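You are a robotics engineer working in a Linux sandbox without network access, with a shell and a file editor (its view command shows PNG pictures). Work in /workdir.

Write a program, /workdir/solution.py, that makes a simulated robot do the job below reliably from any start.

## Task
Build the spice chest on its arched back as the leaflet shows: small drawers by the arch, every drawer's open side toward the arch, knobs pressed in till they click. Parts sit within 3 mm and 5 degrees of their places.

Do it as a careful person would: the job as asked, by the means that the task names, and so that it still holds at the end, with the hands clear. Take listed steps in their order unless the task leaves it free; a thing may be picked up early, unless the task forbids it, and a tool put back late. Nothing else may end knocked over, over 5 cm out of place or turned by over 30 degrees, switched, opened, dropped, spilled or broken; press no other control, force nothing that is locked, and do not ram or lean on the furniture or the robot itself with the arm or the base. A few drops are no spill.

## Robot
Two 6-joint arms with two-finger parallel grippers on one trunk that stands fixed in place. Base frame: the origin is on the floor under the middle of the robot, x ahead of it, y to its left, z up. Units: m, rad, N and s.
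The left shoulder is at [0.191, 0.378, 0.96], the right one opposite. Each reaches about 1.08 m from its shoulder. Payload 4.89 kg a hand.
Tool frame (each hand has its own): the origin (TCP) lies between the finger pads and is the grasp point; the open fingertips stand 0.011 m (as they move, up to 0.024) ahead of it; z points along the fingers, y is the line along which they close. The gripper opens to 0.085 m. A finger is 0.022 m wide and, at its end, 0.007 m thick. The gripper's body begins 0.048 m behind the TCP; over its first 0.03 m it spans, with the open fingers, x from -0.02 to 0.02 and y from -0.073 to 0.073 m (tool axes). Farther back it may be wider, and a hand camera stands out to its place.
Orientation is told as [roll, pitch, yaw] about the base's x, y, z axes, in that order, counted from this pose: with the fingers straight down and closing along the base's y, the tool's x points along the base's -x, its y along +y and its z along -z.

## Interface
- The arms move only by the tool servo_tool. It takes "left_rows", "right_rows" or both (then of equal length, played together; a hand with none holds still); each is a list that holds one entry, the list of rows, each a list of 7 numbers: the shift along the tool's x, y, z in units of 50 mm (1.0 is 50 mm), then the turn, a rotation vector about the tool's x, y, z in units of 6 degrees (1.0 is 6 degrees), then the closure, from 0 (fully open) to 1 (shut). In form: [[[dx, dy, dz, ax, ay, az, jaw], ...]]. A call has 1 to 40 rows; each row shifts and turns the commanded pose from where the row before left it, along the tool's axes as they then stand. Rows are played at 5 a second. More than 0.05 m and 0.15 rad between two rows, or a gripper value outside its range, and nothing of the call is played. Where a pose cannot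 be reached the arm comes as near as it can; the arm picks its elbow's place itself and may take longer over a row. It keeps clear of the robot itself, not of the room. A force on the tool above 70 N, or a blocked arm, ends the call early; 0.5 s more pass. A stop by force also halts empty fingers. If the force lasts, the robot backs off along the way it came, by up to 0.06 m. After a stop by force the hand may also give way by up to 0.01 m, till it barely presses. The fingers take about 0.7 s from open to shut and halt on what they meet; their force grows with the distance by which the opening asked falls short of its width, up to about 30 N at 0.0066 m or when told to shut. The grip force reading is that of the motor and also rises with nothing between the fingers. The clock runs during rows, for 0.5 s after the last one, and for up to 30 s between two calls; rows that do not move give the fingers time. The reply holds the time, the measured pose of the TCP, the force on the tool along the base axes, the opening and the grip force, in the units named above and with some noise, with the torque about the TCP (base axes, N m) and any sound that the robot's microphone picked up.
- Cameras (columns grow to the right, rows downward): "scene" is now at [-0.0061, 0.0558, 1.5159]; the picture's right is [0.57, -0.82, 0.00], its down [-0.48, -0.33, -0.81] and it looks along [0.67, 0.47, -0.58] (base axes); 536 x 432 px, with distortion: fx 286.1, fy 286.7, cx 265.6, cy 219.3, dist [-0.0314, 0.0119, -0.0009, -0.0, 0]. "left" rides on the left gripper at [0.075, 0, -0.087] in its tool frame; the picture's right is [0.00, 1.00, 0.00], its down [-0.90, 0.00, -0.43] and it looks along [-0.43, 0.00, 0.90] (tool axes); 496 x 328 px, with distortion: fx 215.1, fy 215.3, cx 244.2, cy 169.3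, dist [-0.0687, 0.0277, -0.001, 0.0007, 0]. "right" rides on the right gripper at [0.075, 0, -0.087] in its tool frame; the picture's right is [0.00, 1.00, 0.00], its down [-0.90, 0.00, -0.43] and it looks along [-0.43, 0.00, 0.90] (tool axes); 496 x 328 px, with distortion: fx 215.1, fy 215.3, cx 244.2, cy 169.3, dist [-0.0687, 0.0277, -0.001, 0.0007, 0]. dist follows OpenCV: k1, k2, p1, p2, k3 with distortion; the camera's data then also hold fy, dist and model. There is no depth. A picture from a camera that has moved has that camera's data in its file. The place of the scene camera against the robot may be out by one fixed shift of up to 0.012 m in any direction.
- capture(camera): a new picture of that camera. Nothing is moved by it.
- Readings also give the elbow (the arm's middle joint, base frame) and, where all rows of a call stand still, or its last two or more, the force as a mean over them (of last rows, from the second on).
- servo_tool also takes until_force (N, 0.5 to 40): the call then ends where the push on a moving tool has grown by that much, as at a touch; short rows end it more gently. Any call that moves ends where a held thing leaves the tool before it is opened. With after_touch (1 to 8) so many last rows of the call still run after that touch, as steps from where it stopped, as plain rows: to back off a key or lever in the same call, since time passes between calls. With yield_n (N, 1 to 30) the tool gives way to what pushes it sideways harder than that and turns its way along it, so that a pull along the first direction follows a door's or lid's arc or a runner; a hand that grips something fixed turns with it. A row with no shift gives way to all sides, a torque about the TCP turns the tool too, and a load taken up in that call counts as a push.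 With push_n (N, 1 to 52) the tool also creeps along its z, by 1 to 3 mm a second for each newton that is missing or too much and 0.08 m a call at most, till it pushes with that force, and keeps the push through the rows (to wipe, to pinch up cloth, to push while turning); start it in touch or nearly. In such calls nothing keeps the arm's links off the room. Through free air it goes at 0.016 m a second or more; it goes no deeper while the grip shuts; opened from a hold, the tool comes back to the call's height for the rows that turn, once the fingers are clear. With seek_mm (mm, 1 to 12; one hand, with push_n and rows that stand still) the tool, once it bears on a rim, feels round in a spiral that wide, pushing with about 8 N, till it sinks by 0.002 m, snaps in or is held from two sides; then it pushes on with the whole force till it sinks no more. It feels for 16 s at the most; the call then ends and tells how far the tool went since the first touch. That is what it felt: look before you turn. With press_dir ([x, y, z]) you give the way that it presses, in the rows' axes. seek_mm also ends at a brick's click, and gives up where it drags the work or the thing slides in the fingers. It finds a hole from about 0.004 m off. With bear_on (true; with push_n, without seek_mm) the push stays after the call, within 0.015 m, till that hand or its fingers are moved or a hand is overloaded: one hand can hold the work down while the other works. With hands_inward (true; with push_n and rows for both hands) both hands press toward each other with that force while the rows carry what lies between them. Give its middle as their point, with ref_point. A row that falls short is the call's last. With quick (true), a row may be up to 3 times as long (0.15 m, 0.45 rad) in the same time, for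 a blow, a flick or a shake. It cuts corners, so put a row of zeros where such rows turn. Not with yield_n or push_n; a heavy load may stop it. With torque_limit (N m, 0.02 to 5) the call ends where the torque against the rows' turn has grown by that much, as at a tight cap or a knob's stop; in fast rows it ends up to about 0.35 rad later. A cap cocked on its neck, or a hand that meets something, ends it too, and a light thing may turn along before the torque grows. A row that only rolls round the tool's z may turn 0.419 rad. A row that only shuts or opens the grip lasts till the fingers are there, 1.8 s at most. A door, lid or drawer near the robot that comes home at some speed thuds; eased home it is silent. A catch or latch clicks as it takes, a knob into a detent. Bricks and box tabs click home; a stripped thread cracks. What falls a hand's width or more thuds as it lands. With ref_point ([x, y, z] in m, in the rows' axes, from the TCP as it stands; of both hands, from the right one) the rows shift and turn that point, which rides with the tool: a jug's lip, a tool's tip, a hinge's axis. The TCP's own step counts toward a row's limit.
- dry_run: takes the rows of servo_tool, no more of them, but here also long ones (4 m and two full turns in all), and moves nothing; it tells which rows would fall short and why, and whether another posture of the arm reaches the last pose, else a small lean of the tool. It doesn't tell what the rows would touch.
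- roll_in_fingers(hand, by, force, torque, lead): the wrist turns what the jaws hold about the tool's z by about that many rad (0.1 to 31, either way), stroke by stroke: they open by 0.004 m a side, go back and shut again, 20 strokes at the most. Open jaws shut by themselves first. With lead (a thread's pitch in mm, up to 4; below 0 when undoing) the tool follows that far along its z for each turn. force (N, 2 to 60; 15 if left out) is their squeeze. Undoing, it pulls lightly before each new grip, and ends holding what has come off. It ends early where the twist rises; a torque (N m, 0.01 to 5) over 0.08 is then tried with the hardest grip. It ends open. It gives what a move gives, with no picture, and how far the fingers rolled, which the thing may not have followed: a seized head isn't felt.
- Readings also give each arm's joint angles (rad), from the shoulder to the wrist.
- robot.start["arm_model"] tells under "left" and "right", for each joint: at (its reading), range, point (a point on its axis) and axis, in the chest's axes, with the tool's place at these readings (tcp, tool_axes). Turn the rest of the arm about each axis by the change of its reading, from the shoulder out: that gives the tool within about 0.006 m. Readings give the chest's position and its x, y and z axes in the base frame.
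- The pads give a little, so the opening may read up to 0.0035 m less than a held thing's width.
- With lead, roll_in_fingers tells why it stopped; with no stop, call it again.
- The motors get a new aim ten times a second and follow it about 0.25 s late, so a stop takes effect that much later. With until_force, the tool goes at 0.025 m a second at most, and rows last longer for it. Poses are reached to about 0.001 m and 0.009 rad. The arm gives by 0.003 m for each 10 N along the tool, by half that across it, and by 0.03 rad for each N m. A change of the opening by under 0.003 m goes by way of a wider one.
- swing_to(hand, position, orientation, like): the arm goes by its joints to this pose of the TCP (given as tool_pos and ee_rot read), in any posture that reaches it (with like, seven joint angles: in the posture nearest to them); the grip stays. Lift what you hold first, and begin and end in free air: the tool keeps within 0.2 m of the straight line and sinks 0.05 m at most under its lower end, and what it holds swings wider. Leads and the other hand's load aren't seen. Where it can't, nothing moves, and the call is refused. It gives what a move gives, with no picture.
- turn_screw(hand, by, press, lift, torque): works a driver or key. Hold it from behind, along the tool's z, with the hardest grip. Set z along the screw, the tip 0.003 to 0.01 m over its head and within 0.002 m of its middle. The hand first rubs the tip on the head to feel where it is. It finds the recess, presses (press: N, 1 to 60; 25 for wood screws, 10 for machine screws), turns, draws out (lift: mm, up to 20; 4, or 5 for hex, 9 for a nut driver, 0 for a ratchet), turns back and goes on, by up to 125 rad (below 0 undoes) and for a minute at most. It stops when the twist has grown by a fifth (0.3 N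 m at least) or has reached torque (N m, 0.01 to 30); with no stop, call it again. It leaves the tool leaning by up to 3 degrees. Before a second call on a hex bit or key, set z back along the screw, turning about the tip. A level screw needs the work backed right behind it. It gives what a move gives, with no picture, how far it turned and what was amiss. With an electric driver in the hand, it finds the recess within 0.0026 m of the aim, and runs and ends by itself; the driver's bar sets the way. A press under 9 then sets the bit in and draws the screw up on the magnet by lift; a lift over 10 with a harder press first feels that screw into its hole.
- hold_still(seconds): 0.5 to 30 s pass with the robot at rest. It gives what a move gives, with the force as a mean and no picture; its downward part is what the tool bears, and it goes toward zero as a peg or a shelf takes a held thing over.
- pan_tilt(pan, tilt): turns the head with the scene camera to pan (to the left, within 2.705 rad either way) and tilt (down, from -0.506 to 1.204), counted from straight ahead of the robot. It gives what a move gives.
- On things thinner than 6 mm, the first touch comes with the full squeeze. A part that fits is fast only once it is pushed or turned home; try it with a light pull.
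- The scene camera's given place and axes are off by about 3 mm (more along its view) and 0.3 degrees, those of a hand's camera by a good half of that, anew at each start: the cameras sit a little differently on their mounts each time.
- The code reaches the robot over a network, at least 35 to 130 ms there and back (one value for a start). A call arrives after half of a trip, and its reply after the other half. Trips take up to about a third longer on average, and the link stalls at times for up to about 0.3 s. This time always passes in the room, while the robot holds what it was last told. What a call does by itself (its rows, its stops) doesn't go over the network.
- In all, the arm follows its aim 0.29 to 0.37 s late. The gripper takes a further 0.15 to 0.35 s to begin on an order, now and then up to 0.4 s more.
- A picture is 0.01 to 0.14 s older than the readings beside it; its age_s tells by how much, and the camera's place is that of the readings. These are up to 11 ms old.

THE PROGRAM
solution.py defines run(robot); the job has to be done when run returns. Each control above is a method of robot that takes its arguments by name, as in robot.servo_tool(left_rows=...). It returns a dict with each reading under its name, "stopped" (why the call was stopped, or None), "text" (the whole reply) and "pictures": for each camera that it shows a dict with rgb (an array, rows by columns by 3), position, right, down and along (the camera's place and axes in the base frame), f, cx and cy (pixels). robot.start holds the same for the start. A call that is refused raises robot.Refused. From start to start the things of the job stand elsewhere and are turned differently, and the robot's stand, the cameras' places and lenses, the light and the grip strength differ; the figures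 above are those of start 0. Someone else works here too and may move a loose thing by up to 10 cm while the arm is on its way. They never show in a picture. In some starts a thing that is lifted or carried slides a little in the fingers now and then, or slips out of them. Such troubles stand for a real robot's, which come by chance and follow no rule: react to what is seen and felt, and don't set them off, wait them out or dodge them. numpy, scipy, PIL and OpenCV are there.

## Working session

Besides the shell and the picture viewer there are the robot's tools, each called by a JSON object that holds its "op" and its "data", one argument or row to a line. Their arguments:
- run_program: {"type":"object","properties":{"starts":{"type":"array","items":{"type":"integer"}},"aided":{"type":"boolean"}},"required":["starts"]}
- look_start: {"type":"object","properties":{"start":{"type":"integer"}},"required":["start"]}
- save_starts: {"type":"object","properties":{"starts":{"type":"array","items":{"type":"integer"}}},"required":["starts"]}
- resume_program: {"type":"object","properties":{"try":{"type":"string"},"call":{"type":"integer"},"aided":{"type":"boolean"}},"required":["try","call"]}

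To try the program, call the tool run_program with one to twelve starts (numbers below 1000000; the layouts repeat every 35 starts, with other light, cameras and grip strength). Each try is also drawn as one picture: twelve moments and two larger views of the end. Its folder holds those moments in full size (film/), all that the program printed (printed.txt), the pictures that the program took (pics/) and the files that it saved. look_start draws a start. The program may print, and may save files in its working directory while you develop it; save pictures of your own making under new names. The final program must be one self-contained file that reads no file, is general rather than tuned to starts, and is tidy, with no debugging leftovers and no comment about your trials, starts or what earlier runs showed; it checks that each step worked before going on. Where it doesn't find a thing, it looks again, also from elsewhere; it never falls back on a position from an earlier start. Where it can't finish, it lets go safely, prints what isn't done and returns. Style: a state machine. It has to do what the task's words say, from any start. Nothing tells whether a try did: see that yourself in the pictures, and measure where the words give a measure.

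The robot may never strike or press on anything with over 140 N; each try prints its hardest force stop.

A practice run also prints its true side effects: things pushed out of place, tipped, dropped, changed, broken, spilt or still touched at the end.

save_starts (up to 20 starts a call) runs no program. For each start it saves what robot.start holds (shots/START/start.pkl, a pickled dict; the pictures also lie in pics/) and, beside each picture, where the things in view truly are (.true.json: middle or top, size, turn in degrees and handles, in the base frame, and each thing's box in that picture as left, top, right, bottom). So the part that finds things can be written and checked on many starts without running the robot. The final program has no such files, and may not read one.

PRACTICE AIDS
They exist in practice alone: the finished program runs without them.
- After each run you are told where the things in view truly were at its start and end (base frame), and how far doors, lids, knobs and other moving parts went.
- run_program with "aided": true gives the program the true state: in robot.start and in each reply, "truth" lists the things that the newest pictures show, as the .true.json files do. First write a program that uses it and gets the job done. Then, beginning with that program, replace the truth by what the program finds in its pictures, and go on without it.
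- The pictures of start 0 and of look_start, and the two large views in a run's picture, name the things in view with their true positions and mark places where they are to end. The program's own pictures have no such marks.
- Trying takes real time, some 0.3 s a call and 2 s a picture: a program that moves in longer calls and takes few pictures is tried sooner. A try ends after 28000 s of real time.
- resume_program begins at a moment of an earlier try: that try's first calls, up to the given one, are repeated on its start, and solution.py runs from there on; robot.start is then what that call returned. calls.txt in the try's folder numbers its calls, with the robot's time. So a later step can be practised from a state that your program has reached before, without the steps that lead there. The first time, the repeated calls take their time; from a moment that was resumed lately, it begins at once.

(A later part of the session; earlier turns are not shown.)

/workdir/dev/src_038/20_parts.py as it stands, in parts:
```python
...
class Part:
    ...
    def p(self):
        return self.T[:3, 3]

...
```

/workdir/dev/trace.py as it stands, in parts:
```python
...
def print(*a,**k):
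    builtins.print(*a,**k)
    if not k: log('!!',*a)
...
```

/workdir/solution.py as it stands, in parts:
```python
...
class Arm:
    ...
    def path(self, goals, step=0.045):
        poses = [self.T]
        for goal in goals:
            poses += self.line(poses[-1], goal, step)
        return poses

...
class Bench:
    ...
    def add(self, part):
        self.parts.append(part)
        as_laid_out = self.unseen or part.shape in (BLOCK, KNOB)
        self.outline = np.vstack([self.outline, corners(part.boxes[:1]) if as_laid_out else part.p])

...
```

{"op": "run_program", "data": {
  "starts": [179,180,181,182,183,184,185,186,187,188,189,190]
}}

```text
start 179: the program ran to its end; ended at 823 s after 460 calls; force stops 0; side effects: none; picture: runs/044_start179/film.png
truly, at the start (base frame, m): arched chest back middle [0.891, -0.047, 0.75], turned -90.0 degrees; chest side middle [0.705, 0.212, 0.781], turned -180.0 degrees; chest side middle [0.75, 0.212, 0.781], turned -180.0 degrees; plain dovetailed board middle [0.795, 0.212, 0.781], turned -90.0 degrees; grooved dovetailed board middle [0.84, 0.212, 0.781], turned -90.0 degrees; chest shelf board middle [0.885, 0.212, 0.781], turned -90.0 degrees; chest divider middle [0.93, 0.257, 0.781], turned 0.0 degrees; chest divider middle [0.93, 0.167, 0.781], turned 0.0 degrees; wide spice drawer middle [0.711, -0.362, 0.775], turned -69.0 degrees; small spice drawer middle [0.732, -0.154, 0.775], turned -66.0 degrees; small spice drawer middle [0.839, -0.262, 0.775], turned 80.0 degrees; small spice drawer middle [0.822, -0.435, 0.775], turned 107.0 degrees; walnut drawer knob middle [0.973, -0.192, 0.755], turned -170.0 degrees; walnut drawer knob middle [0.926, -0.31, 0.767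], turned -97.0 degrees; walnut drawer knob middle [0.96, -0.337, 0.755], turned -121.0 degrees; walnut drawer knob middle [0.988, -0.416, 0.755], turned 93.0 degrees
truly, at the end (base frame, m): arched chest back middle [0.757, -0.045, 0.75], turned -90.0 degrees; chest side middle [0.739, -0.146, 0.784], turned 90.0 degrees; chest side middle [0.74, 0.055, 0.784], turned -90.0 degrees; plain dovetailed board middle [0.678, -0.045, 0.784], turned -90.0 degrees; grooved dovetailed board middle [0.802, -0.046, 0.784], turned -90.0 degrees; chest shelf board middle [0.739, -0.046, 0.784], turned -90.0 degrees; chest divider middle [0.77, -0.013, 0.784], turned 89.0 degrees; chest divider middle [0.769, -0.078, 0.784], turned 90.0 degrees; wide spice drawer middle [0.709, -0.046, 0.784], turned -90.0 degrees; small spice drawer middle [0.771, 0.02, 0.784], turned -91.0 degrees; small spice drawer middle [0.771, -0.046, 0.784], turned -90.0 degrees; small spice drawer middle [0.771, -0.11, 0.784], turned -90.0 degrees; walnut drawer knob middle [0.771, -0.046, 0.824], turned -169.0 degrees; walnut drawer knob middle [0.771, 0.02, 0.824], turned -98.0 degrees; walnut drawer knob middle [0.771, -0.11, 0.824], turned -123.0 degrees; walnut drawer knob middle [0.709, -0.046, 0.824], turned 94.0 degrees
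The spice chest is built.

start 180: the program ran to its end; ended at 823 s after 463 calls; force stops 0; side effects: none; picture: runs/044_start180/film.png
truly, at the start (base frame, m): arched chest back middle [0.847, -0.048, 0.75], turned -107.0 degrees; chest side middle [0.655, 0.212, 0.781], turned -180.0 degrees; chest side middle [0.7, 0.212, 0.781], turned -180.0 degrees; plain dovetailed board middle [0.745, 0.212, 0.781], turned -90.0 degrees; grooved dovetailed board middle [0.79, 0.212, 0.781], turned -90.0 degrees; chest shelf board middle [0.835, 0.212, 0.781], turned -90.0 degrees; chest divider middle [0.88, 0.257, 0.781], turned 0.0 degrees; chest divider middle [0.88, 0.167, 0.781], turned 0.0 degrees; wide spice drawer middle [0.652, -0.294, 0.775], turned 85.0 degrees; small spice drawer middle [0.738, -0.224, 0.775], turned -101.0 degrees; small spice drawer middle [0.759, -0.328, 0.775], turned 37.0 degrees; small spice drawer middle [0.792, -0.502, 0.775], turned -67.0 degrees; walnut drawer knob middle [0.839, -0.243, 0.767], turned -89.0 degrees; walnut drawer knob middle [0.923, -0.278, 0.755], turned -89.0 degrees; walnut drawer knob middle [0.901, -0.335, 0.755], turned 170.0 degrees; walnut drawer knob middle [0.894, -0.462, 0.755], turned 43.0 degrees
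truly, at the end (base frame, m): arched chest back middle [0.742, -0.048, 0.75], turned -107.0 degrees; chest side middle [0.696, -0.138, 0.784], turned 73.0 degrees; chest side middle [0.755, 0.053, 0.784], turned -107.0 degrees; plain dovetailed board middle [0.666, -0.024, 0.784], turned -107.0 degrees; grooved dovetailed board middle [0.785, -0.061, 0.784], turned -107.0 degrees; chest shelf board middle [0.725, -0.042, 0.784], turned -107.0 degrees; chest divider middle [0.764, -0.02, 0.784], turned -107.0 degrees; chest divider middle [0.744, -0.083, 0.784], turned -107.0 degrees; wide spice drawer middle [0.696, -0.033, 0.784], turned -107.0 degrees; small spice drawer middle [0.774, 0.011, 0.784], turned -107.0 degrees; small spice drawer middle [0.736, -0.114, 0.784], turned -107.0 degrees; small spice drawer middle [0.754, -0.051, 0.784], turned -107.0 degrees; walnut drawer knob middle [0.774, 0.011, 0.824], turned -84.0 degrees; walnut drawer knob middle [0.696, -0.033, 0.824], turned -84.0 degrees; walnut drawer knob middle [0.754, -0.051, 0.824], turned 175.0 degrees; walnut drawer knob middle [0.736, -0.114, 0.824], turned 49.0 degrees
carry: the left arm stopped in row 7 (left hand): the held thing left the tool; the commanded pose is now the measured one
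The spice chest is built.

start 181: the program ran to its end; ended at 872 s after 465 calls; force stops 0; side effects: none; picture: runs/044_start181/film.png
truly, at the start (base frame, m): arched chest back middle [0.752, -0.041, 0.75], turned -103.0 degrees; chest side middle [0.655, 0.212, 0.781], turned -180.0 degrees; chest side middle [0.7, 0.212, 0.781], turned -180.0 degrees; plain dovetailed board middle [0.745, 0.212, 0.781], turned -90.0 degrees; grooved dovetailed board middle [0.79, 0.212, 0.781], turned -90.0 degrees; chest shelf board middle [0.835, 0.212, 0.781], turned -90.0 degrees; chest divider middle [0.88, 0.257, 0.781], turned 0.0 degrees; chest divider middle [0.88, 0.167, 0.781], turned 0.0 degrees; wide spice drawer middle [0.655, -0.287, 0.775], turned -98.0 degrees; small spice drawer middle [0.743, -0.214, 0.775], turned -95.0 degrees; small spice drawer middle [0.741, -0.328, 0.775], turned 82.0 degrees; small spice drawer middle [0.736, -0.478, 0.775], turned 20.0 degrees; walnut drawer knob middle [0.912, -0.21, 0.755], turned -114.0 degrees; walnut drawer knob middle [0.807, -0.276, 0.748], turned 113.0 degrees; walnut drawer knob middle [0.965, -0.346, 0.755], turned 39.0 degrees; walnut drawer knob middle [0.924, -0.441, 0.755], turned -42.0 degrees
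truly, at the end (base frame, m): arched chest back middle [0.751, -0.04, 0.75], turned -103.0 degrees; chest side middle [0.712, -0.134, 0.784], turned 77.0 degrees; chest side middle [0.757, 0.061, 0.784], turned -103.0 degrees; plain dovetailed board middle [0.674, -0.022, 0.784], turned 77.0 degrees; grooved dovetailed board middle [0.796, -0.05, 0.784], turned -103.0 degrees; chest shelf board middle [0.735, -0.036, 0.784], turned -103.0 degrees; chest divider middle [0.772, -0.011, 0.784], turned -103.0 degrees; chest divider middle [0.757, -0.075, 0.784], turned -103.0 degrees; wide spice drawer middle [0.705, -0.029, 0.784], turned -103.0 degrees; small spice drawer middle [0.765, -0.043, 0.784], turned -103.0 degrees; small spice drawer middle [0.751, -0.106, 0.784], turned -104.0 degrees; small spice drawer middle [0.779, 0.02, 0.784], turned -103.0 degrees; walnut drawer knob middle [0.751, -0.106, 0.824], turned -105.0 degrees; walnut drawer knob middle [0.779, 0.02, 0.824], turned 43.0 degrees; walnut drawer knob middle [0.705, -0.029, 0.824], turned 47.0 degrees; walnut drawer knob middle [0.765, -0.043, 0.824], turned -32.0 degrees
pick: the small drawer slipped from the fingers
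The spice chest is built.

start 182: the program ran to its end; ended at 851 s after 472 calls; force stops 0; side effects: none; picture: runs/044_start182/film.png
truly, at the start (base frame, m): arched chest back middle [0.828, -0.03, 0.75], turned -179.0 degrees; chest side middle [0.655, 0.212, 0.781], turned -180.0 degrees; chest side middle [0.7, 0.212, 0.781], turned -180.0 degrees; plain dovetailed board middle [0.745, 0.212, 0.781], turned -90.0 degrees; grooved dovetailed board middle [0.79, 0.212, 0.781], turned -90.0 degrees; chest shelf board middle [0.835, 0.212, 0.781], turned -90.0 degrees; chest divider middle [0.88, 0.257, 0.781], turned 0.0 degrees; chest divider middle [0.88, 0.167, 0.781], turned 0.0 degrees; wide spice drawer middle [0.658, -0.28, 0.775], turned 72.0 degrees; small spice drawer middle [0.774, -0.209, 0.775], turned 38.0 degrees; small spice drawer middle [0.765, -0.333, 0.775], turned 68.0 degrees; small spice drawer middle [0.777, -0.438, 0.775], turned -156.0 degrees; walnut drawer knob middle [0.897, -0.241, 0.755], turned 107.0 degrees; walnut drawer knob middle [0.9, -0.288, 0.755], turned 105.0 degrees; walnut drawer knob middle [0.903, -0.382, 0.748], turned -92.0 degrees
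truly, at the end (base frame, m): arched chest back middle [0.737, -0.031, 0.75], turned -179.0 degrees; chest side middle [0.636, -0.016, 0.784], turned 1.0 degrees; chest side middle [0.836, -0.011, 0.784], turned -179.0 degrees; plain dovetailed board middle [0.735, 0.048, 0.784], turned -179.0 degrees; grooved dovetailed board middle [0.738, -0.076, 0.784], turned -179.0 degrees; chest shelf board middle [0.737, -0.014, 0.784], turned -179.0 degrees; chest divider middle [0.77, -0.043, 0.784], turned 1.0 degrees; chest divider middle [0.704, -0.046, 0.784], turned 1.0 degrees; wide spice drawer middle [0.735, 0.017, 0.784], turned -179.0 degrees; small spice drawer middle [0.672, -0.046, 0.784], turned -178.0 degrees; small spice drawer middle [0.802, -0.044, 0.784], turned -179.0 degrees; small spice drawer middle [0.737, -0.045, 0.784], turned -179.0 degrees; walnut drawer knob middle [0.672, -0.046, 0.824], turned 108.0 degrees; walnut drawer knob middle [0.737, -0.045, 0.824], turned 105.0 degrees; walnut drawer knob middle [0.802, -0.044, 0.824], turned 73.0 degrees; walnut drawer knob middle [0.735, 0.017, 0.824], turned 11.0 degrees
pick: the fingers did not close on the knob
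The spice chest is built.

start 183: the program ran to its end; ended at 835 s after 483 calls; force stops 0; side effects: none; picture: runs/044_start183/film.png
truly, at the start (base frame, m): arched chest back middle [0.828, 0.04, 0.75], turned -99.0 degrees; chest side middle [0.705, 0.312, 0.781], turned -180.0 degrees; chest side middle [0.75, 0.312, 0.781], turned -180.0 degrees; plain dovetailed board middle [0.795, 0.312, 0.781], turned -90.0 degrees; grooved dovetailed board middle [0.84, 0.312, 0.781], turned -90.0 degrees; chest shelf board middle [0.885, 0.312, 0.781], turned -90.0 degrees; chest divider middle [0.93, 0.357, 0.781], turned 0.0 degrees; chest divider middle [0.93, 0.267, 0.781], turned 0.0 degrees; wide spice drawer middle [0.698, -0.242, 0.775], turned -87.0 degrees; small spice drawer middle [0.8, -0.137, 0.775], turned -121.0 degrees; small spice drawer middle [0.783, -0.24, 0.775], turned -103.0 degrees; small spice drawer middle [0.824, -0.352, 0.775], turned -129.0 degrees; walnut drawer knob middle [1.004, -0.173, 0.755], turned -115.0 degrees; walnut drawer knob middle [0.895, -0.172, 0.767], turned -85.0 degrees; walnut drawer knob middle [0.947, -0.208, 0.748], turned -103.0 degrees; walnut drawer knob middle [0.952, -0.285, 0.755], turned 167.0 degrees
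truly, at the end (base frame, m): arched chest back middle [0.784, 0.053, 0.75], turned -99.0 degrees; chest side middle [0.752, -0.043, 0.784], turned 81.0 degrees; chest side middle [0.783, 0.155, 0.784], turned -99.0 degrees; plain dovetailed board middle [0.706, 0.066, 0.784], turned 81.0 degrees; grooved dovetailed board middle [0.829, 0.047, 0.784], turned -99.0 degrees; chest shelf board middle [0.767, 0.056, 0.784], turned -99.0 degrees; chest divider middle [0.803, 0.084, 0.784], turned -99.0 degrees; chest divider middle [0.792, 0.019, 0.784], turned -99.0 degrees; wide spice drawer middle [0.738, 0.06, 0.784], turned -99.0 degrees; small spice drawer middle [0.788, -0.013, 0.784], turned -99.0 degrees; small spice drawer middle [0.808, 0.116, 0.784], turned -99.0 degrees; small spice drawer middle [0.797, 0.052, 0.784], turned -99.0 degrees; walnut drawer knob middle [0.797, 0.052, 0.824], turned -123.0 degrees; walnut drawer knob middle [0.808, 0.116, 0.824], turned -93.0 degrees; walnut drawer knob middle [0.738, 0.06, 0.824], turned -133.0 degrees; walnut drawer knob middle [0.788, -0.013, 0.824], turned 158.0 degrees
The spice chest is built.

start 184: the program ran to its end; ended at 826 s after 461 calls; force stops 0; side effects: none; picture: runs/044_start184/film.png
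truly, at the start (base frame, m): arched chest back middle [0.832, -0.044, 0.75], turned -104.0 degrees; chest side middle [0.655, 0.212, 0.781], turned -180.0 degrees; chest side middle [0.7, 0.212, 0.781], turned -180.0 degrees; plain dovetailed board middle [0.745, 0.212, 0.781], turned -90.0 degrees; grooved dovetailed board middle [0.79, 0.212, 0.781], turned -90.0 degrees; chest shelf board middle [0.835, 0.212, 0.781], turned -90.0 degrees; chest divider middle [0.88, 0.257, 0.781], turned 0.0 degrees; chest divider middle [0.88, 0.167, 0.781], turned 0.0 degrees; wide spice drawer middle [0.662, -0.259, 0.775], turned -88.0 degrees; small spice drawer middle [0.824, -0.259, 0.775], turned -75.0 degrees; small spice drawer middle [0.765, -0.353, 0.775], turned 169.0 degrees; small spice drawer middle [0.703, -0.459, 0.775], turned 151.0 degrees; walnut drawer knob middle [0.896, -0.241, 0.767], turned -86.0 degrees; walnut drawer knob middle [0.94, -0.289, 0.755], turned 164.0 degrees; walnut drawer knob middle [0.857, -0.321, 0.748], turned 159.0 degrees; walnut drawer knob middle [0.9, -0.46, 0.755], turned -150.0 degrees
truly, at the end (base frame, m): arched chest back middle [0.739, -0.044, 0.75], turned -104.0 degrees; chest side middle [0.699, -0.137, 0.784], turned 76.0 degrees; chest side middle [0.746, 0.058, 0.784], turned -104.0 degrees; plain dovetailed board middle [0.662, -0.025, 0.784], turned -104.0 degrees; grooved dovetailed board middle [0.783, -0.054, 0.784], turned -104.0 degrees; chest shelf board middle [0.723, -0.04, 0.784], turned -104.0 degrees; chest divider middle [0.76, -0.015, 0.784], turned -104.0 degrees; chest divider middle [0.745, -0.079, 0.784], turned -104.0 degrees; wide spice drawer middle [0.694, -0.033, 0.784], turned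 -104.0 degrees; small spice drawer middle [0.753, -0.046, 0.784], turned -104.0 degrees; small spice drawer middle [0.737, -0.11, 0.784], turned -103.0 degrees; small spice drawer middle [0.768, 0.017, 0.784], turned -104.0 degrees; walnut drawer knob middle [0.737, -0.11, 0.824], turned -76.0 degrees; walnut drawer knob middle [0.693, -0.033, 0.824], turned 173.0 degrees; walnut drawer knob middle [0.768, 0.017, 0.824], turned 110.0 degrees; walnut drawer knob middle [0.753, -0.046, 0.824], turned -140.0 degrees
pick: the wide drawer is no longer where it was
The spice chest is built.

start 185: the program ran to its end; ended at 811 s after 450 calls; force stops 0; side effects: none; picture: runs/044_start185/film.png
truly, at the start (base frame, m): arched chest back middle [0.813, 0.072, 0.75], turned -82.0 degrees; chest side middle [0.705, 0.312, 0.781], turned -180.0 degrees; chest side middle [0.75, 0.312, 0.781], turned -180.0 degrees; plain dovetailed board middle [0.795, 0.312, 0.781], turned -90.0 degrees; grooved dovetailed board middle [0.84, 0.312, 0.781], turned -90.0 degrees; chest shelf board middle [0.885, 0.312, 0.781], turned -90.0 degrees; chest divider middle [0.93, 0.357, 0.781], turned 0.0 degrees; chest divider middle [0.93, 0.267, 0.781], turned 0.0 degrees; wide spice drawer middle [0.697, -0.217, 0.775], turned -90.0 degrees; small spice drawer middle [0.807, -0.145, 0.775], turned -84.0 degrees; small spice drawer middle [0.795, -0.282, 0.775], turned -53.0 degrees; small spice drawer middle [0.83, -0.377, 0.775], turned -146.0 degrees; walnut drawer knob middle [0.962, -0.15, 0.755], turned -73.0 degrees; walnut drawer knob middle [0.886, -0.142, 0.767], turned -91.0 degrees; walnut drawer knob middle [0.964, -0.237, 0.755], turned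 -76.0 degrees; walnut drawer knob middle [0.958, -0.362, 0.755], turned 157.0 degrees
truly, at the end (base frame, m): arched chest back middle [0.755, 0.057, 0.75], turned -82.0 degrees; chest side middle [0.752, -0.045, 0.784], turned 98.0 degrees; chest side middle [0.723, 0.153, 0.784], turned -82.0 degrees; plain dovetailed board middle [0.676, 0.045, 0.784], turned 98.0 degrees; grooved dovetailed board middle [0.799, 0.063, 0.784], turned -82.0 degrees; chest shelf board middle [0.738, 0.054, 0.784], turned -82.0 degrees; chest divider middle [0.763, 0.091, 0.784], turned 98.0 degrees; chest divider middle [0.772, 0.026, 0.784], turned 98.0 degrees; wide spice drawer middle [0.707, 0.051, 0.784], turned -81.0 degrees; small spice drawer middle [0.778, -0.006, 0.784], turned -82.0 degrees; small spice drawer middle [0.759, 0.123, 0.784], turned -82.0 degrees; small spice drawer middle [0.767, 0.059, 0.784], turned -82.0 degrees; walnut drawer knob middle [0.767, 0.059, 0.824], turned -67.0 degrees; walnut drawer knob middle [0.759, 0.123, 0.824], turned -82.0 degrees; walnut drawer knob middle [0.707, 0.051, 0.824], turned -68.0 degrees; walnut drawer knob middle [0.778, -0.006, 0.824], turned 165.0 degrees
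The spice chest is built.

start 186: the program ran to its end; ended at 870 s after 478 calls; force stops 0; side effects: none; picture: runs/044_start186/film.png
truly, at the start (base frame, m): arched chest back middle [0.83, 0.011, 0.75], turned -72.0 degrees; chest side middle [0.655, 0.262, 0.781], turned -180.0 degrees; chest side middle [0.7, 0.262, 0.781], turned -180.0 degrees; plain dovetailed board middle [0.745, 0.262, 0.781], turned -90.0 degrees; grooved dovetailed board middle [0.79, 0.262, 0.781], turned -90.0 degrees; chest shelf board middle [0.835, 0.262, 0.781], turned -90.0 degrees; chest divider middle [0.88, 0.307, 0.781], turned 0.0 degrees; chest divider middle [0.88, 0.217, 0.781], turned 0.0 degrees; wide spice drawer middle [0.646, -0.266, 0.775], turned -95.0 degrees; small spice drawer middle [0.632, -0.119, 0.775], turned -87.0 degrees; small spice drawer middle [0.739, -0.231, 0.775], turned 106.0 degrees; small spice drawer middle [0.744, -0.347, 0.775], turned 174.0 degrees; walnut drawer knob middle [0.932, -0.18, 0.755], turned -148.0 degrees; walnut drawer knob middle [0.838, -0.195, 0.755], turned -96.0 degrees; walnut drawer knob middle [0.818, -0.271, 0.755], turned -87.0 degrees; walnut drawer knob middle [0.912, -0.391, 0.755], turned 52.0 degrees
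truly, at the end (base frame, m): arched chest back middle [0.756, -0.003, 0.75], turned -71.0 degrees; chest side middle [0.771, -0.103, 0.784], turned 109.0 degrees; chest side middle [0.708, 0.086, 0.784], turned -72.0 degrees; plain dovetailed board middle [0.68, -0.029, 0.784], turned -72.0 degrees; grooved dovetailed board middle [0.799, 0.011, 0.784], turned -72.0 degrees; chest shelf board middle [0.739, -0.008, 0.784], turned -71.0 degrees; chest divider middle [0.758, 0.032, 0.784], turned -72.0 degrees; chest divider middle [0.778, -0.029, 0.784], turned 108.0 degrees; wide spice drawer middle [0.711, -0.018, 0.784], turned -71.0 degrees; small spice drawer middle [0.748, 0.063, 0.784], turned -72.0 degrees; small spice drawer middle [0.768, 0.002, 0.784], turned -71.0 degrees; small spice drawer middle [0.789, -0.06, 0.784], turned -72.0 degrees; walnut drawer knob middle [0.711, -0.018, 0.824], turned -150.0 degrees; walnut drawer knob middle [0.789, -0.06, 0.824], turned -102.0 degrees; walnut drawer knob middle [0.748, 0.063, 0.824], turned -77.0 degrees; walnut drawer knob middle [0.768, 0.002, 0.824], turned 49.0 degrees
carry: the right arm stopped in row 24 (right hand): the held thing left the tool; the commanded pose is now the measured one
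The spice chest is built.

start 187: the program ran to its end; ended at 953 s after 525 calls; force stops 0; side effects: none; picture: runs/044_start187/film.png
truly, at the start (base frame, m): arched chest back middle [0.78, 0.116, 0.75], turned 179.0 degrees; chest side middle [0.655, 0.362, 0.781], turned -180.0 degrees; chest side middle [0.7, 0.362, 0.781], turned -180.0 degrees; plain dovetailed board middle [0.745, 0.362, 0.781], turned -90.0 degrees; grooved dovetailed board middle [0.79, 0.362, 0.781], turned -90.0 degrees; chest shelf board middle [0.835, 0.362, 0.781], turned -90.0 degrees; chest divider middle [0.88, 0.407, 0.781], turned 0.0 degrees; chest divider middle [0.88, 0.317, 0.781], turned 0.0 degrees; wide spice drawer middle [0.66, -0.209, 0.775], turned -80.0 degrees; small spice drawer middle [0.753, -0.033, 0.775], turned -119.0 degrees; small spice drawer middle [0.766, -0.181, 0.775], turned 87.0 degrees; small spice drawer middle [0.825, -0.363, 0.775], turned 83.0 degrees; walnut drawer knob middle [0.881, -0.097, 0.748], turned 39.0 degrees; walnut drawer knob middle [0.9, -0.148, 0.755], turned 71.0 degrees; walnut drawer knob middle [0.945, -0.174, 0.755], turned -149.0 degrees; walnut drawer knob middle [0.868, -0.259, 0.748], turned 174.0 degrees
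truly, at the end (base frame, m): arched chest back middle [0.749, 0.131, 0.75], turned 179.0 degrees; chest side middle [0.649, 0.15, 0.784], turned -1.0 degrees; chest side middle [0.85, 0.147, 0.784], turned 179.0 degrees; plain dovetailed board middle [0.75, 0.211, 0.784], turned 179.0 degrees; grooved dovetailed board middle [0.748, 0.086, 0.784], turned 179.0 degrees; chest shelf board middle [0.749, 0.148, 0.784], turned 179.0 degrees; chest divider middle [0.781, 0.117, 0.784], turned -1.0 degrees; chest divider middle [0.716, 0.118, 0.784], turned 179.0 degrees; wide spice drawer middle [0.75, 0.179, 0.784], turned 179.0 degrees; small spice drawer middle [0.815, 0.117, 0.784], turned 180.0 degrees; small spice drawer middle [0.684, 0.118, 0.784], turned 179.0 degrees; small spice drawer middle [0.749, 0.118, 0.784], turned 179.0 degrees; walnut drawer knob middle [0.75, 0.179, 0.824], turned 11.0 degrees; walnut drawer knob middle [0.684, 0.118, 0.824], turned 71.0 degrees; walnut drawer knob middle [0.749, 0.118, 0.824], turned -150.0 degrees; walnut drawer knob middle [0.815, 0.117, 0.824], turned -102.0 degrees
pick: the fingers met something on their way to the wide drawer
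pick: the knob is no longer where it was
The spice chest is built.

start 188: the program ran to its end; ended at 809 s after 463 calls; force stops 0; side effects: none; picture: runs/044_start188/film.png
truly, at the start (base frame, m): arched chest back middle [0.827, 0.027, 0.75], turned -84.0 degrees; chest side middle [0.655, 0.262, 0.781], turned -180.0 degrees; chest side middle [0.7, 0.262, 0.781], turned -180.0 degrees; plain dovetailed board middle [0.745, 0.262, 0.781], turned -90.0 degrees; grooved dovetailed board middle [0.79, 0.262, 0.781], turned -90.0 degrees; chest shelf board middle [0.835, 0.262, 0.781], turned -90.0 degrees; chest divider middle [0.88, 0.307, 0.781], turned 0.0 degrees; chest divider middle [0.88, 0.217, 0.781], turned 0.0 degrees; wide spice drawer middle [0.66, -0.3, 0.775], turned -96.0 degrees; small spice drawer middle [0.73, -0.142, 0.775], turned 158.0 degrees; small spice drawer middle [0.767, -0.227, 0.775], turned -159.0 degrees; small spice drawer middle [0.789, -0.436, 0.775], turned 155.0 degrees; walnut drawer knob middle [0.851, -0.135, 0.755], turned 24.0 degrees; walnut drawer knob middle [0.924, -0.232, 0.755], turned -173.0 degrees; walnut drawer knob middle [0.938, -0.291, 0.755], turned -83.0 degrees; walnut drawer knob middle [0.906, -0.33, 0.755], turned 109.0 degrees
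truly, at the end (base frame, m): arched chest back middle [0.794, 0.01, 0.75], turned -84.0 degrees; chest side middle [0.788, -0.091, 0.784], turned 96.0 degrees; chest side middle [0.766, 0.107, 0.784], turned -84.0 degrees; plain dovetailed board middle [0.715, 0.001, 0.784], turned 96.0 degrees; grooved dovetailed board middle [0.839, 0.015, 0.784], turned -84.0 degrees; chest shelf board middle [0.777, 0.008, 0.784], turned -84.0 degrees; chest divider middle [0.804, 0.044, 0.784], turned -84.0 degrees; chest divider middle [0.811, -0.022, 0.784], turned 96.0 degrees; wide spice drawer middle [0.747, 0.005, 0.784], turned -84.0 degrees; small spice drawer middle [0.801, 0.076, 0.784], turned -83.0 degrees; small spice drawer middle [0.815, -0.054, 0.784], turned -84.0 degrees; small spice drawer middle [0.808, 0.011, 0.784], turned -84.0 degrees; walnut drawer knob middle [0.801, 0.076, 0.824], turned 75.0 degrees; walnut drawer knob middle [0.808, 0.011, 0.824], turned -166.0 degrees; walnut drawer knob middle [0.747, 0.005, 0.824], turned -76.0 degrees; walnut drawer knob middle [0.815, -0.054, 0.824], turned 102.0 degrees
The spice chest is built.

start 189: the program ran to its end; ended at 905 s after 499 calls; force stops 0; side effects: none; picture: runs/044_start189/film.png
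truly, at the start (base frame, m): arched chest back middle [0.787, 0.048, 0.75], turned 179.0 degrees; chest side middle [0.655, 0.262, 0.781], turned -180.0 degrees; chest side middle [0.7, 0.262, 0.781], turned -180.0 degrees; plain dovetailed board middle [0.745, 0.262, 0.781], turned -90.0 degrees; grooved dovetailed board middle [0.79, 0.262, 0.781], turned -90.0 degrees; chest shelf board middle [0.835, 0.262, 0.781], turned -90.0 degrees; chest divider middle [0.88, 0.307, 0.781], turned 0.0 degrees; chest divider middle [0.88, 0.217, 0.781], turned 0.0 degrees; wide spice drawer middle [0.652, -0.319, 0.775], turned -104.0 degrees; small spice drawer middle [0.65, -0.117, 0.775], turned -67.0 degrees; small spice drawer middle [0.778, -0.191, 0.775], turned 90.0 degrees; small spice drawer middle [0.753, -0.377, 0.775], turned -161.0 degrees; walnut drawer knob middle [0.887, -0.134, 0.755], turned 149.0 degrees; walnut drawer knob middle [0.884, -0.24, 0.748], turned 112.0 degrees; walnut drawer knob middle [0.891, -0.321, 0.748], turned 20.0 degrees; walnut drawer knob middle [0.928, -0.33, 0.755], turned -17.0 degrees
truly, at the end (base frame, m): arched chest back middle [0.759, 0.033, 0.75], turned 178.0 degrees; chest side middle [0.659, 0.053, 0.784], turned -2.0 degrees; chest side middle [0.859, 0.046, 0.784], turned 178.0 degrees; plain dovetailed board middle [0.761, 0.112, 0.784], turned 178.0 degrees; grooved dovetailed board middle [0.757, -0.013, 0.784], turned 178.0 degrees; chest shelf board middle [0.759, 0.05, 0.784], turned 178.0 degrees; chest divider middle [0.726, 0.021, 0.784], turned 178.0 degrees; chest divider middle [0.791, 0.017, 0.784], turned 178.0 degrees; wide spice drawer middle [0.76, 0.081, 0.784], turned 178.0 degrees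; small spice drawer middle [0.824, 0.017, 0.784], turned 178.0 degrees; small spice drawer middle [0.758, 0.018, 0.784], turned 178.0 degrees; small spice drawer middle [0.694, 0.021, 0.784], turned 178.0 degrees; walnut drawer knob middle [0.824, 0.017, 0.824], turned 146.0 degrees; walnut drawer knob middle [0.76, 0.081, 0.824], turned 32.0 degrees; walnut drawer knob middle [0.758, 0.018, 0.824], turned 77.0 degrees; walnut drawer knob middle [0.694, 0.021, 0.824], turned -17.0 degrees
pick: the knob is no longer where it was
The spice chest is built.

start 190: the program ran to its end; ended at 813 s after 440 calls; force stops 0; side effects: none; picture: runs/044_start190/film.png
truly, at the start (base frame, m): arched chest back middle [0.802, 0.062, 0.75], turned -78.0 degrees; chest side middle [0.655, 0.312, 0.781], turned -180.0 degrees; chest side middle [0.7, 0.312, 0.781], turned -180.0 degrees; plain dovetailed board middle [0.745, 0.312, 0.781], turned -90.0 degrees; grooved dovetailed board middle [0.79, 0.312, 0.781], turned -90.0 degrees; chest shelf board middle [0.835, 0.312, 0.781], turned -90.0 degrees; chest divider middle [0.88, 0.357, 0.781], turned 0.0 degrees; chest divider middle [0.88, 0.267, 0.781], turned 0.0 degrees; wide spice drawer middle [0.685, -0.239, 0.775], turned -93.0 degrees; small spice drawer middle [0.786, -0.134, 0.775], turned -83.0 degrees; small spice drawer middle [0.776, -0.218, 0.775], turned 92.0 degrees; small spice drawer middle [0.773, -0.323, 0.775], turned -78.0 degrees; walnut drawer knob middle [0.941, -0.1, 0.755], turned 50.0 degrees; walnut drawer knob middle [0.945, -0.191, 0.755], turned 7.0 degrees; walnut drawer knob middle [0.958, -0.237, 0.755], turned -112.0 degrees; walnut drawer knob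 middle [0.93, -0.33, 0.755], turned 44.0 degrees
truly, at the end (base frame, m): arched chest back middle [0.801, 0.06, 0.75], turned -78.0 degrees; chest side middle [0.805, -0.041, 0.784], turned 102.0 degrees; chest side middle [0.764, 0.155, 0.784], turned -78.0 degrees; plain dovetailed board middle [0.724, 0.044, 0.784], turned 102.0 degrees; grooved dovetailed board middle [0.846, 0.07, 0.784], turned -78.0 degrees; chest shelf board middle [0.785, 0.057, 0.784], turned -78.0 degrees; chest divider middle [0.809, 0.096, 0.784], turned -78.0 degrees; chest divider middle [0.821, 0.032, 0.784], turned 102.0 degrees; wide spice drawer middle [0.756, 0.05, 0.784], turned -78.0 degrees; small spice drawer middle [0.814, 0.064, 0.784], turned -78.0 degrees; small spice drawer middle [0.828, 0.0, 0.784], turned -78.0 degrees; small spice drawer middle [0.801, 0.128, 0.784], turned -78.0 degrees; walnut drawer knob middle [0.801, 0.128, 0.824], turned 62.0 degrees; walnut drawer knob middle [0.814, 0.064, 0.824], turned -1.0 degrees; walnut drawer knob middle [0.756, 0.05, 0.824], turned -122.0 degrees; walnut drawer knob middle [0.828, 0.0, 0.824], turned 34.0 degrees
The spice chest is built.
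```

```bash
cd /workdir; grep -n "LEAFLET\b" -B3 -A12 dev/src/20_parts.py | head -50; cat > dev/ev_final.py <<'E'
import numpy as np,sys
sys.path.insert(0,'/workdir')
import solution as S
# x y yaw in mm/deg: back, 2 sides, plain, grooved, shelf, 2 dividers, wide, 3 small, 4 knobs (all z were 784, knobs 824)
D={
179:"757 -45 -90;739 -146 90;740 55 -90;678 -45 -90;802 -46 -90;739 -46 -90;770 -13 89;769 -78 90;709 -46 -90;771 20 -91;771 -46 -90;771 -110 -90;771 -46 0;771 20 0;771 -110 0;709 -46 0",
180:"742 -48 -107;696 -138 73;755 53 -107;666 -24 -107;785 -61 -107;725 -42 -107;764 -20 -107;744 -83 -107;696 -33 -107;774 11 -107;736 -114 -107;754 -51 -107;774 11 0;696 -33 0;754 -51 0;736 -114 0",
181:"751 -40 -103;712 -134 77;757 61 -103;674 -22 77;796 -50 -103;735 -36 -103;772 -11 -103;757 -75 -103;705 -29 -103;765 -43 -103;751 -106 -104;779 20 -103;751 -106 0;779 20 0;705 -29 0;765 -43 0",
182:"737 -31 -179;636 -16 1;836 -11 -179;735 48 -179;738 -76 -179;737 -14 -179;770 -43 1;704 -46 1;735 17 -179;672 -46 -178;802 -44 -179;737 -45 -179;672 -46 0;737 -45 0;802 -44 0;735 17 0",
183:"784 53 -99;752 -43 81;783 155 -99;706 66 81;829 47 -99;767 56 -99;803 84 -99;792 19 -99;738 60 -99;788 -13 -99;808 116 -99;797 52 -99;797 52 0;808 116 0;738 60 0;788 -13 0",
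184:"739 -44 -104;699 -137 76;746 58 -104;662 -25 -104;783 -54 -104;723 -40 -104;760 -15 -104;745 -79 -104;694 -33 -104;753 -46 -104;737 -110 -103;768 17 -104;737 -110 0;693 -33 0;768 17 0;753 -46 0",
185:"755 57 -82;752 -45 98;723 153 -82;676 45 98;799 63 -82;738 54 -82;763 91 98;772 26 98;707 51 -81;778 -6 -82;759 123 -82;767 59 -82;767 59 0;759 123 0;707 51 0;778 -6 0",
186:"756 -3 -71;771 -103 109;708 86 -72;680 -29 -72;799 11 -72;739 -8 -71;758 32 -72;778 -29 108;711 -18 -71;748 63 -72;768 2 -71;789 -60 -72;711 -18 0;789 -60 0;748 63 0;768 2 0",
187:"749 131 179;649 150 -1;850 147 179;750 211 179;748 86 179;749 148 179;781 117 -1;716 118 179;750 179 179;815 117 180;684 118 179;749 118 179;750 179 0;684 118 0;749 118 0;815 117 0",
188:"794 10 -84;788 -91 96;766 107 -84;715 1 96;839 15 -84;777 8 -84;804 44 -84;811 -22 96;747 5 -84;801 76 -83;815 -54 -84;808 11 -84;801 76 0;808 11 0;747 5 0;815 -54 0",
189:"759 33 178;659 53 -2;859 46 178;761 112 178;757 -13 178;759 50 178;726 21 178;791 17 178;760 81 178;824 17 178;758 18 178;694 21 178;824 17 0;760 81 0;758 18 0;694 21 0",
190:"801 60 -78;805 -41 102;764 155 -78;724 44 102;846 70 -78;785 57 -78;809 96 -78;821 32 102;756 50 -78;814 64 -78;828 0 -78;801 128 -78;801 128 0;814 64 0;756 50 0;828 0 0"}
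names=['side']*2+['plain dovetailed board','grooved dovetailed board','shelf']+['divider']*2+['wide drawer']+['small drawer']*3+['knob']*4
for s,t in D.items():
    A=np.array([[float(x) for x in r.split()] for r in t.split(';')]); a=np.radians(A[0,2]); R=np.array([[np.cos(a),-np.sin(a)],[np.sin(a),np.cos(a)]])
    L=(A[1:,:2]-A[0,:2])@R+(0,17.0); used=set(); e=[]; r=[]
    for n,l,y in zip(names,L,A[1:,2]):
        d,k=min((np.hypot(l[0]-p.x*1e3,l[1]-p.y*1e3),k) for k,p in enumerate(S.LEAFLET) if p.shape.name==n); used.add(k); e.append(d)
        m=360 if 'drawer' in n or n in('shelf','grooved dovetailed board') else 180
        if n!='knob': r.append(abs((y-A[0,2]+m/2)%m-m/2))
    print(s,'places filled',len(used),'worst %.1f mm (%s)'%(max(e),names[int(np.argmax(e))]),'%.0f deg'%max(r))
E
python3 dev/ev_final.py; md5sum solution.py runs/044_start190/solution.py
```

```text
150-QUARTER = np.pi / 2
151-DRAWER_PLACES = [Place(SMALL, x * 65.33 * MM, 30.5 * MM, DEPTH / 2, (0,), DEPTH, 4) for x in (-1, 1, 0)]
152-DRAWER_PLACES.append(Place(WIDE, 0, -30.5 * MM, DEPTH / 2, (0,), DEPTH, 2.5))
153:LEAFLET = [Place(SIDE, DOWEL_X, 0, DEPTH / 2, (QUARTER,), DOWEL_HEIGHT, 8),
154-           Place(SIDE, -DOWEL_X, 0, DEPTH / 2, (-QUARTER,), DOWEL_HEIGHT, 8),
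155-           Place(PLAIN, 0, -62 * MM, DEPTH / 2, (0, np.pi), DEPTH, 2.5),
156-           Place(GROOVED, 0, 62 * MM, DEPTH / 2, (np.pi,), DEPTH, 2.5),
157-           Place(SHELF, 0, 0, DEPTH / 2, (0,), DEPTH, 2.5),
158-           *(Place(DIVIDER, x * 32.67 * MM, 30.5 * MM, DEPTH / 2, (QUARTER, -QUARTER), DEPTH, 4) for x in (-1, 1)),
159-           *DRAWER_PLACES,
160-           *(Place(KNOB, drawer.x, drawer.y, DEPTH + KNOB.half[2] - STEM_LENGTH,
161-                   tuple(np.arange(16) * np.pi / 8), STEM_LENGTH, 4) for drawer in DRAWER_PLACES)]
162:KIT = Counter([BACK, BLOCK] + [place.shape for place in LEAFLET])
163-
164-
165-def place_poses(back_pose, place):
166-    return [back_pose @ flat_pose(place.x, place.y, place.z, spin) for spin in place.spins]
167-
168-
169-class Part:
170-    """A shape and where it was last seen. It moves with its carrier: a hand or the back."""
171-
172-    def __init__(self, shape, T):
173-        self.shape, self.offset, self.carrier = shape, T, None
174-        self.evidence = np.zeros(len(FLIPS))  # for each way round that it may be
179 places filled 15 worst 1.5 mm (divider) 1 deg
180 places filled 15 worst 1.4 mm (divider) 0 deg
181 places filled 15 worst 1.7 mm (small drawer) 1 deg
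182 places filled 15 worst 1.4 mm (side) 1 deg
183 places filled 15 worst 1.2 mm (grooved dovetailed board) 0 deg
184 places filled 15 worst 1.6 mm (small drawer) 1 deg
185 places filled 15 worst 1.4 mm (side) 1 deg
186 places filled 15 worst 1.5 mm (divider) 1 deg
187 places filled 15 worst 1.1 mm (small drawer) 1 deg
188 places filled 15 worst 0.9 mm (divider) 1 deg
189 places filled 15 worst 1.6 mm (small drawer) 0 deg
190 places filled 15 worst 2.0 mm (divider) 0 deg
e43ee8fa4edf299bc990b20d445de3a0  solution.py
e43ee8fa4edf299bc990b20d445de3a0  runs/044_start190/solution.py
```

View /workdir/runs/044_start186/film.png

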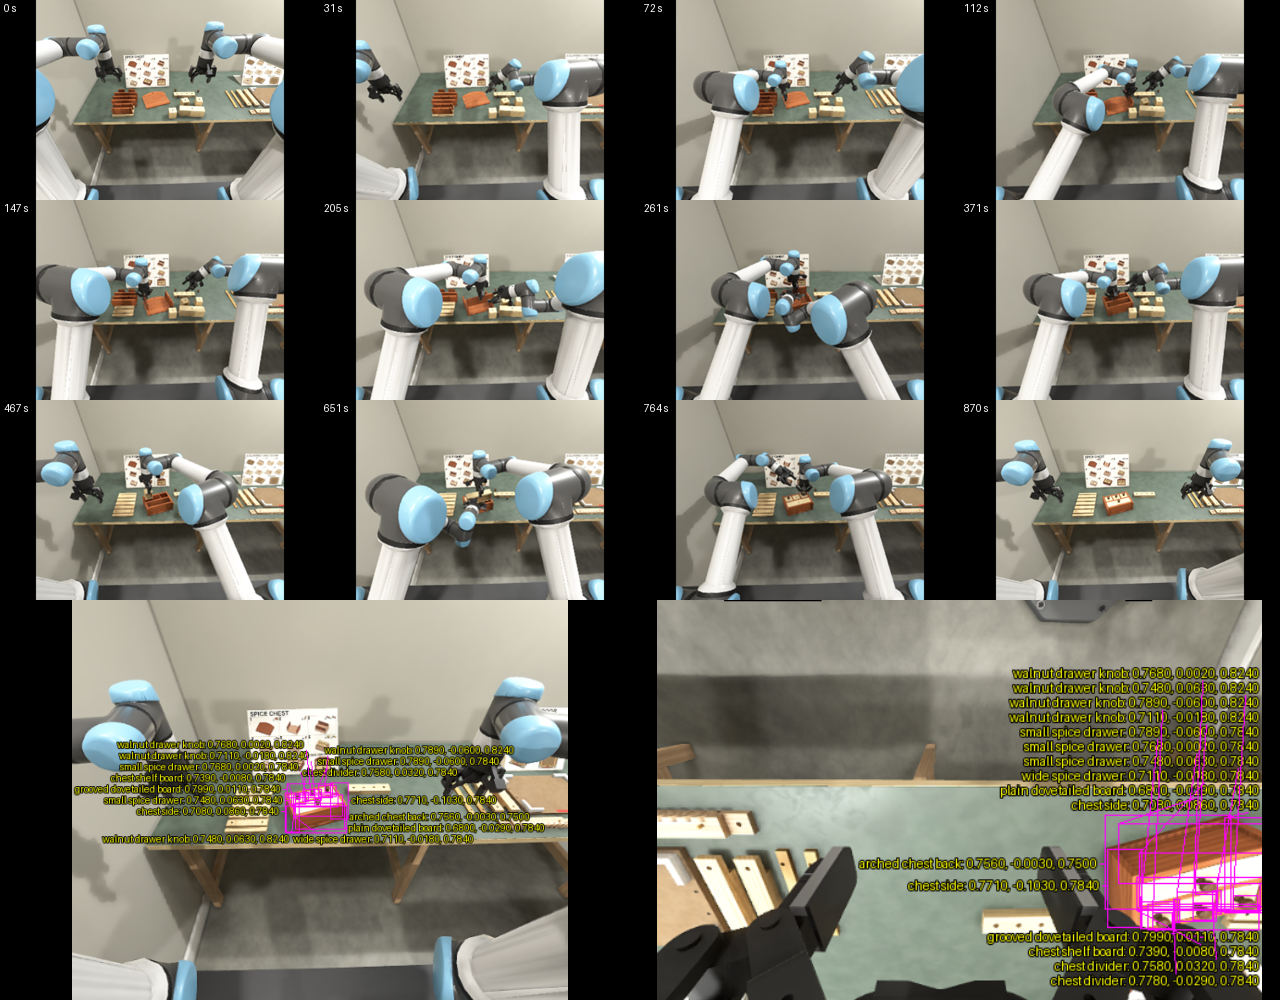

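```bash
cd /workdir && python3 - <<'E'
import glob,cv2,numpy as np
ims=[]
for s in range(179,191):
    f=sorted(glob.glob(f'runs/044_start{s}/pics/*.png'))
    im=cv2.imread(f[-2])[::-1,::-1].copy(); im=cv2.resize(im,(496,328))[40:328,68:428].copy(); cv2.putText(im,f'{s}',(4,16),0,.6,(0,255,255),2); ims.append(im)
cv2.imwrite('v/final12.png',np.vstack([np.hstack(ims[k:k+4]) for k in range(0,12,4)]))
E
cp solution.py dev/solution_044.py; cat runs/044_start1*/printed.txt | sort | uniq -c
```

```text
     12 The spice chest is built.
      1 carry: the left arm stopped in row 7 (left hand): the held thing left the tool; the commanded pose is now the measured one
      1 carry: the right arm stopped in row 24 (right hand): the held thing left the tool; the commanded pose is now the measured one
      1 pick: the fingers did not close on the knob
      1 pick: the fingers met something on their way to the wide drawer
      2 pick: the knob is no longer where it was
      1 pick: the small drawer slipped from the fingers
      1 pick: the wide drawer is no longer where it was
```

View /workdir/v/final12.png

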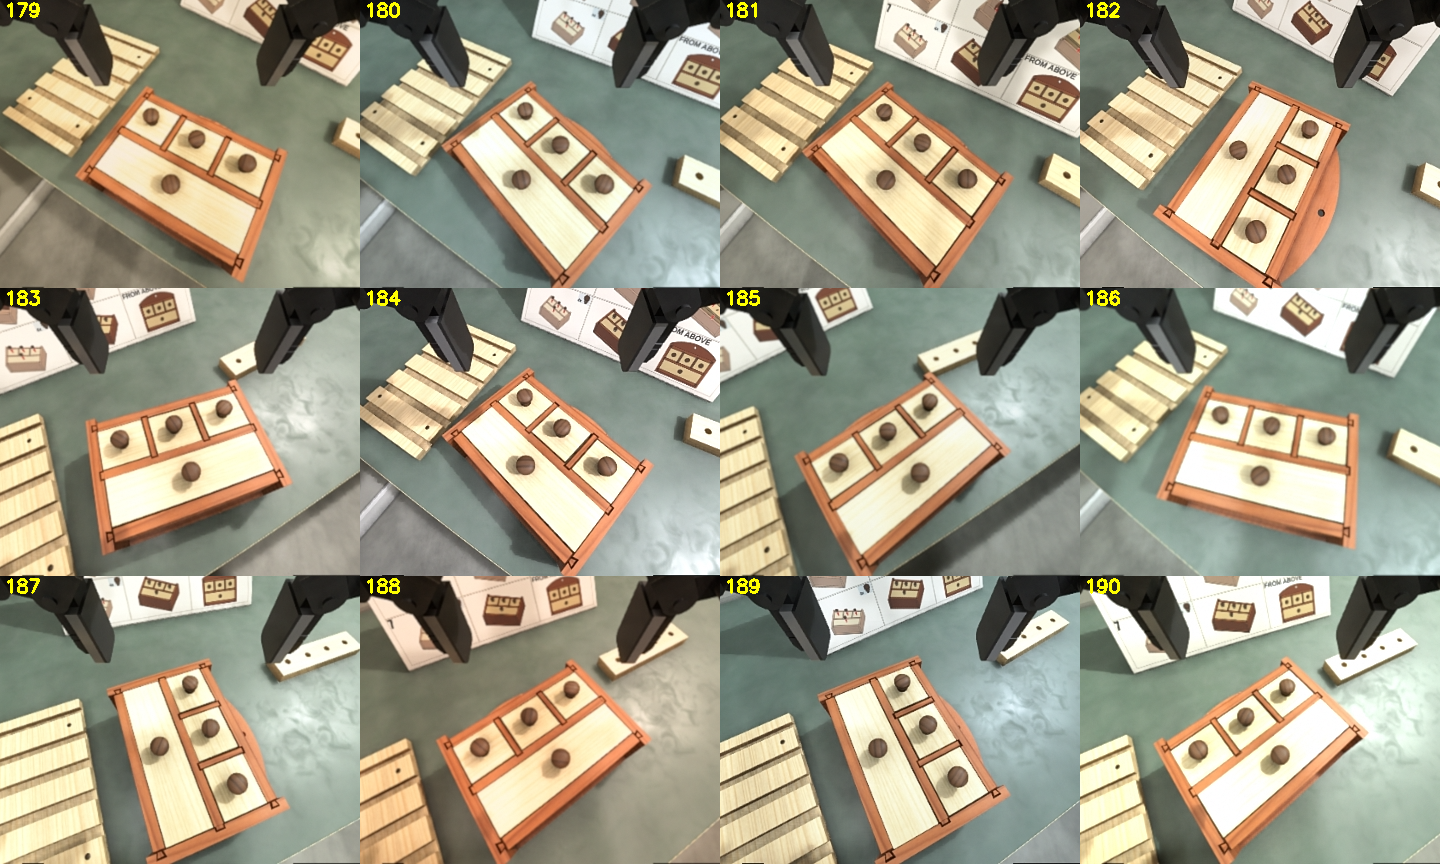

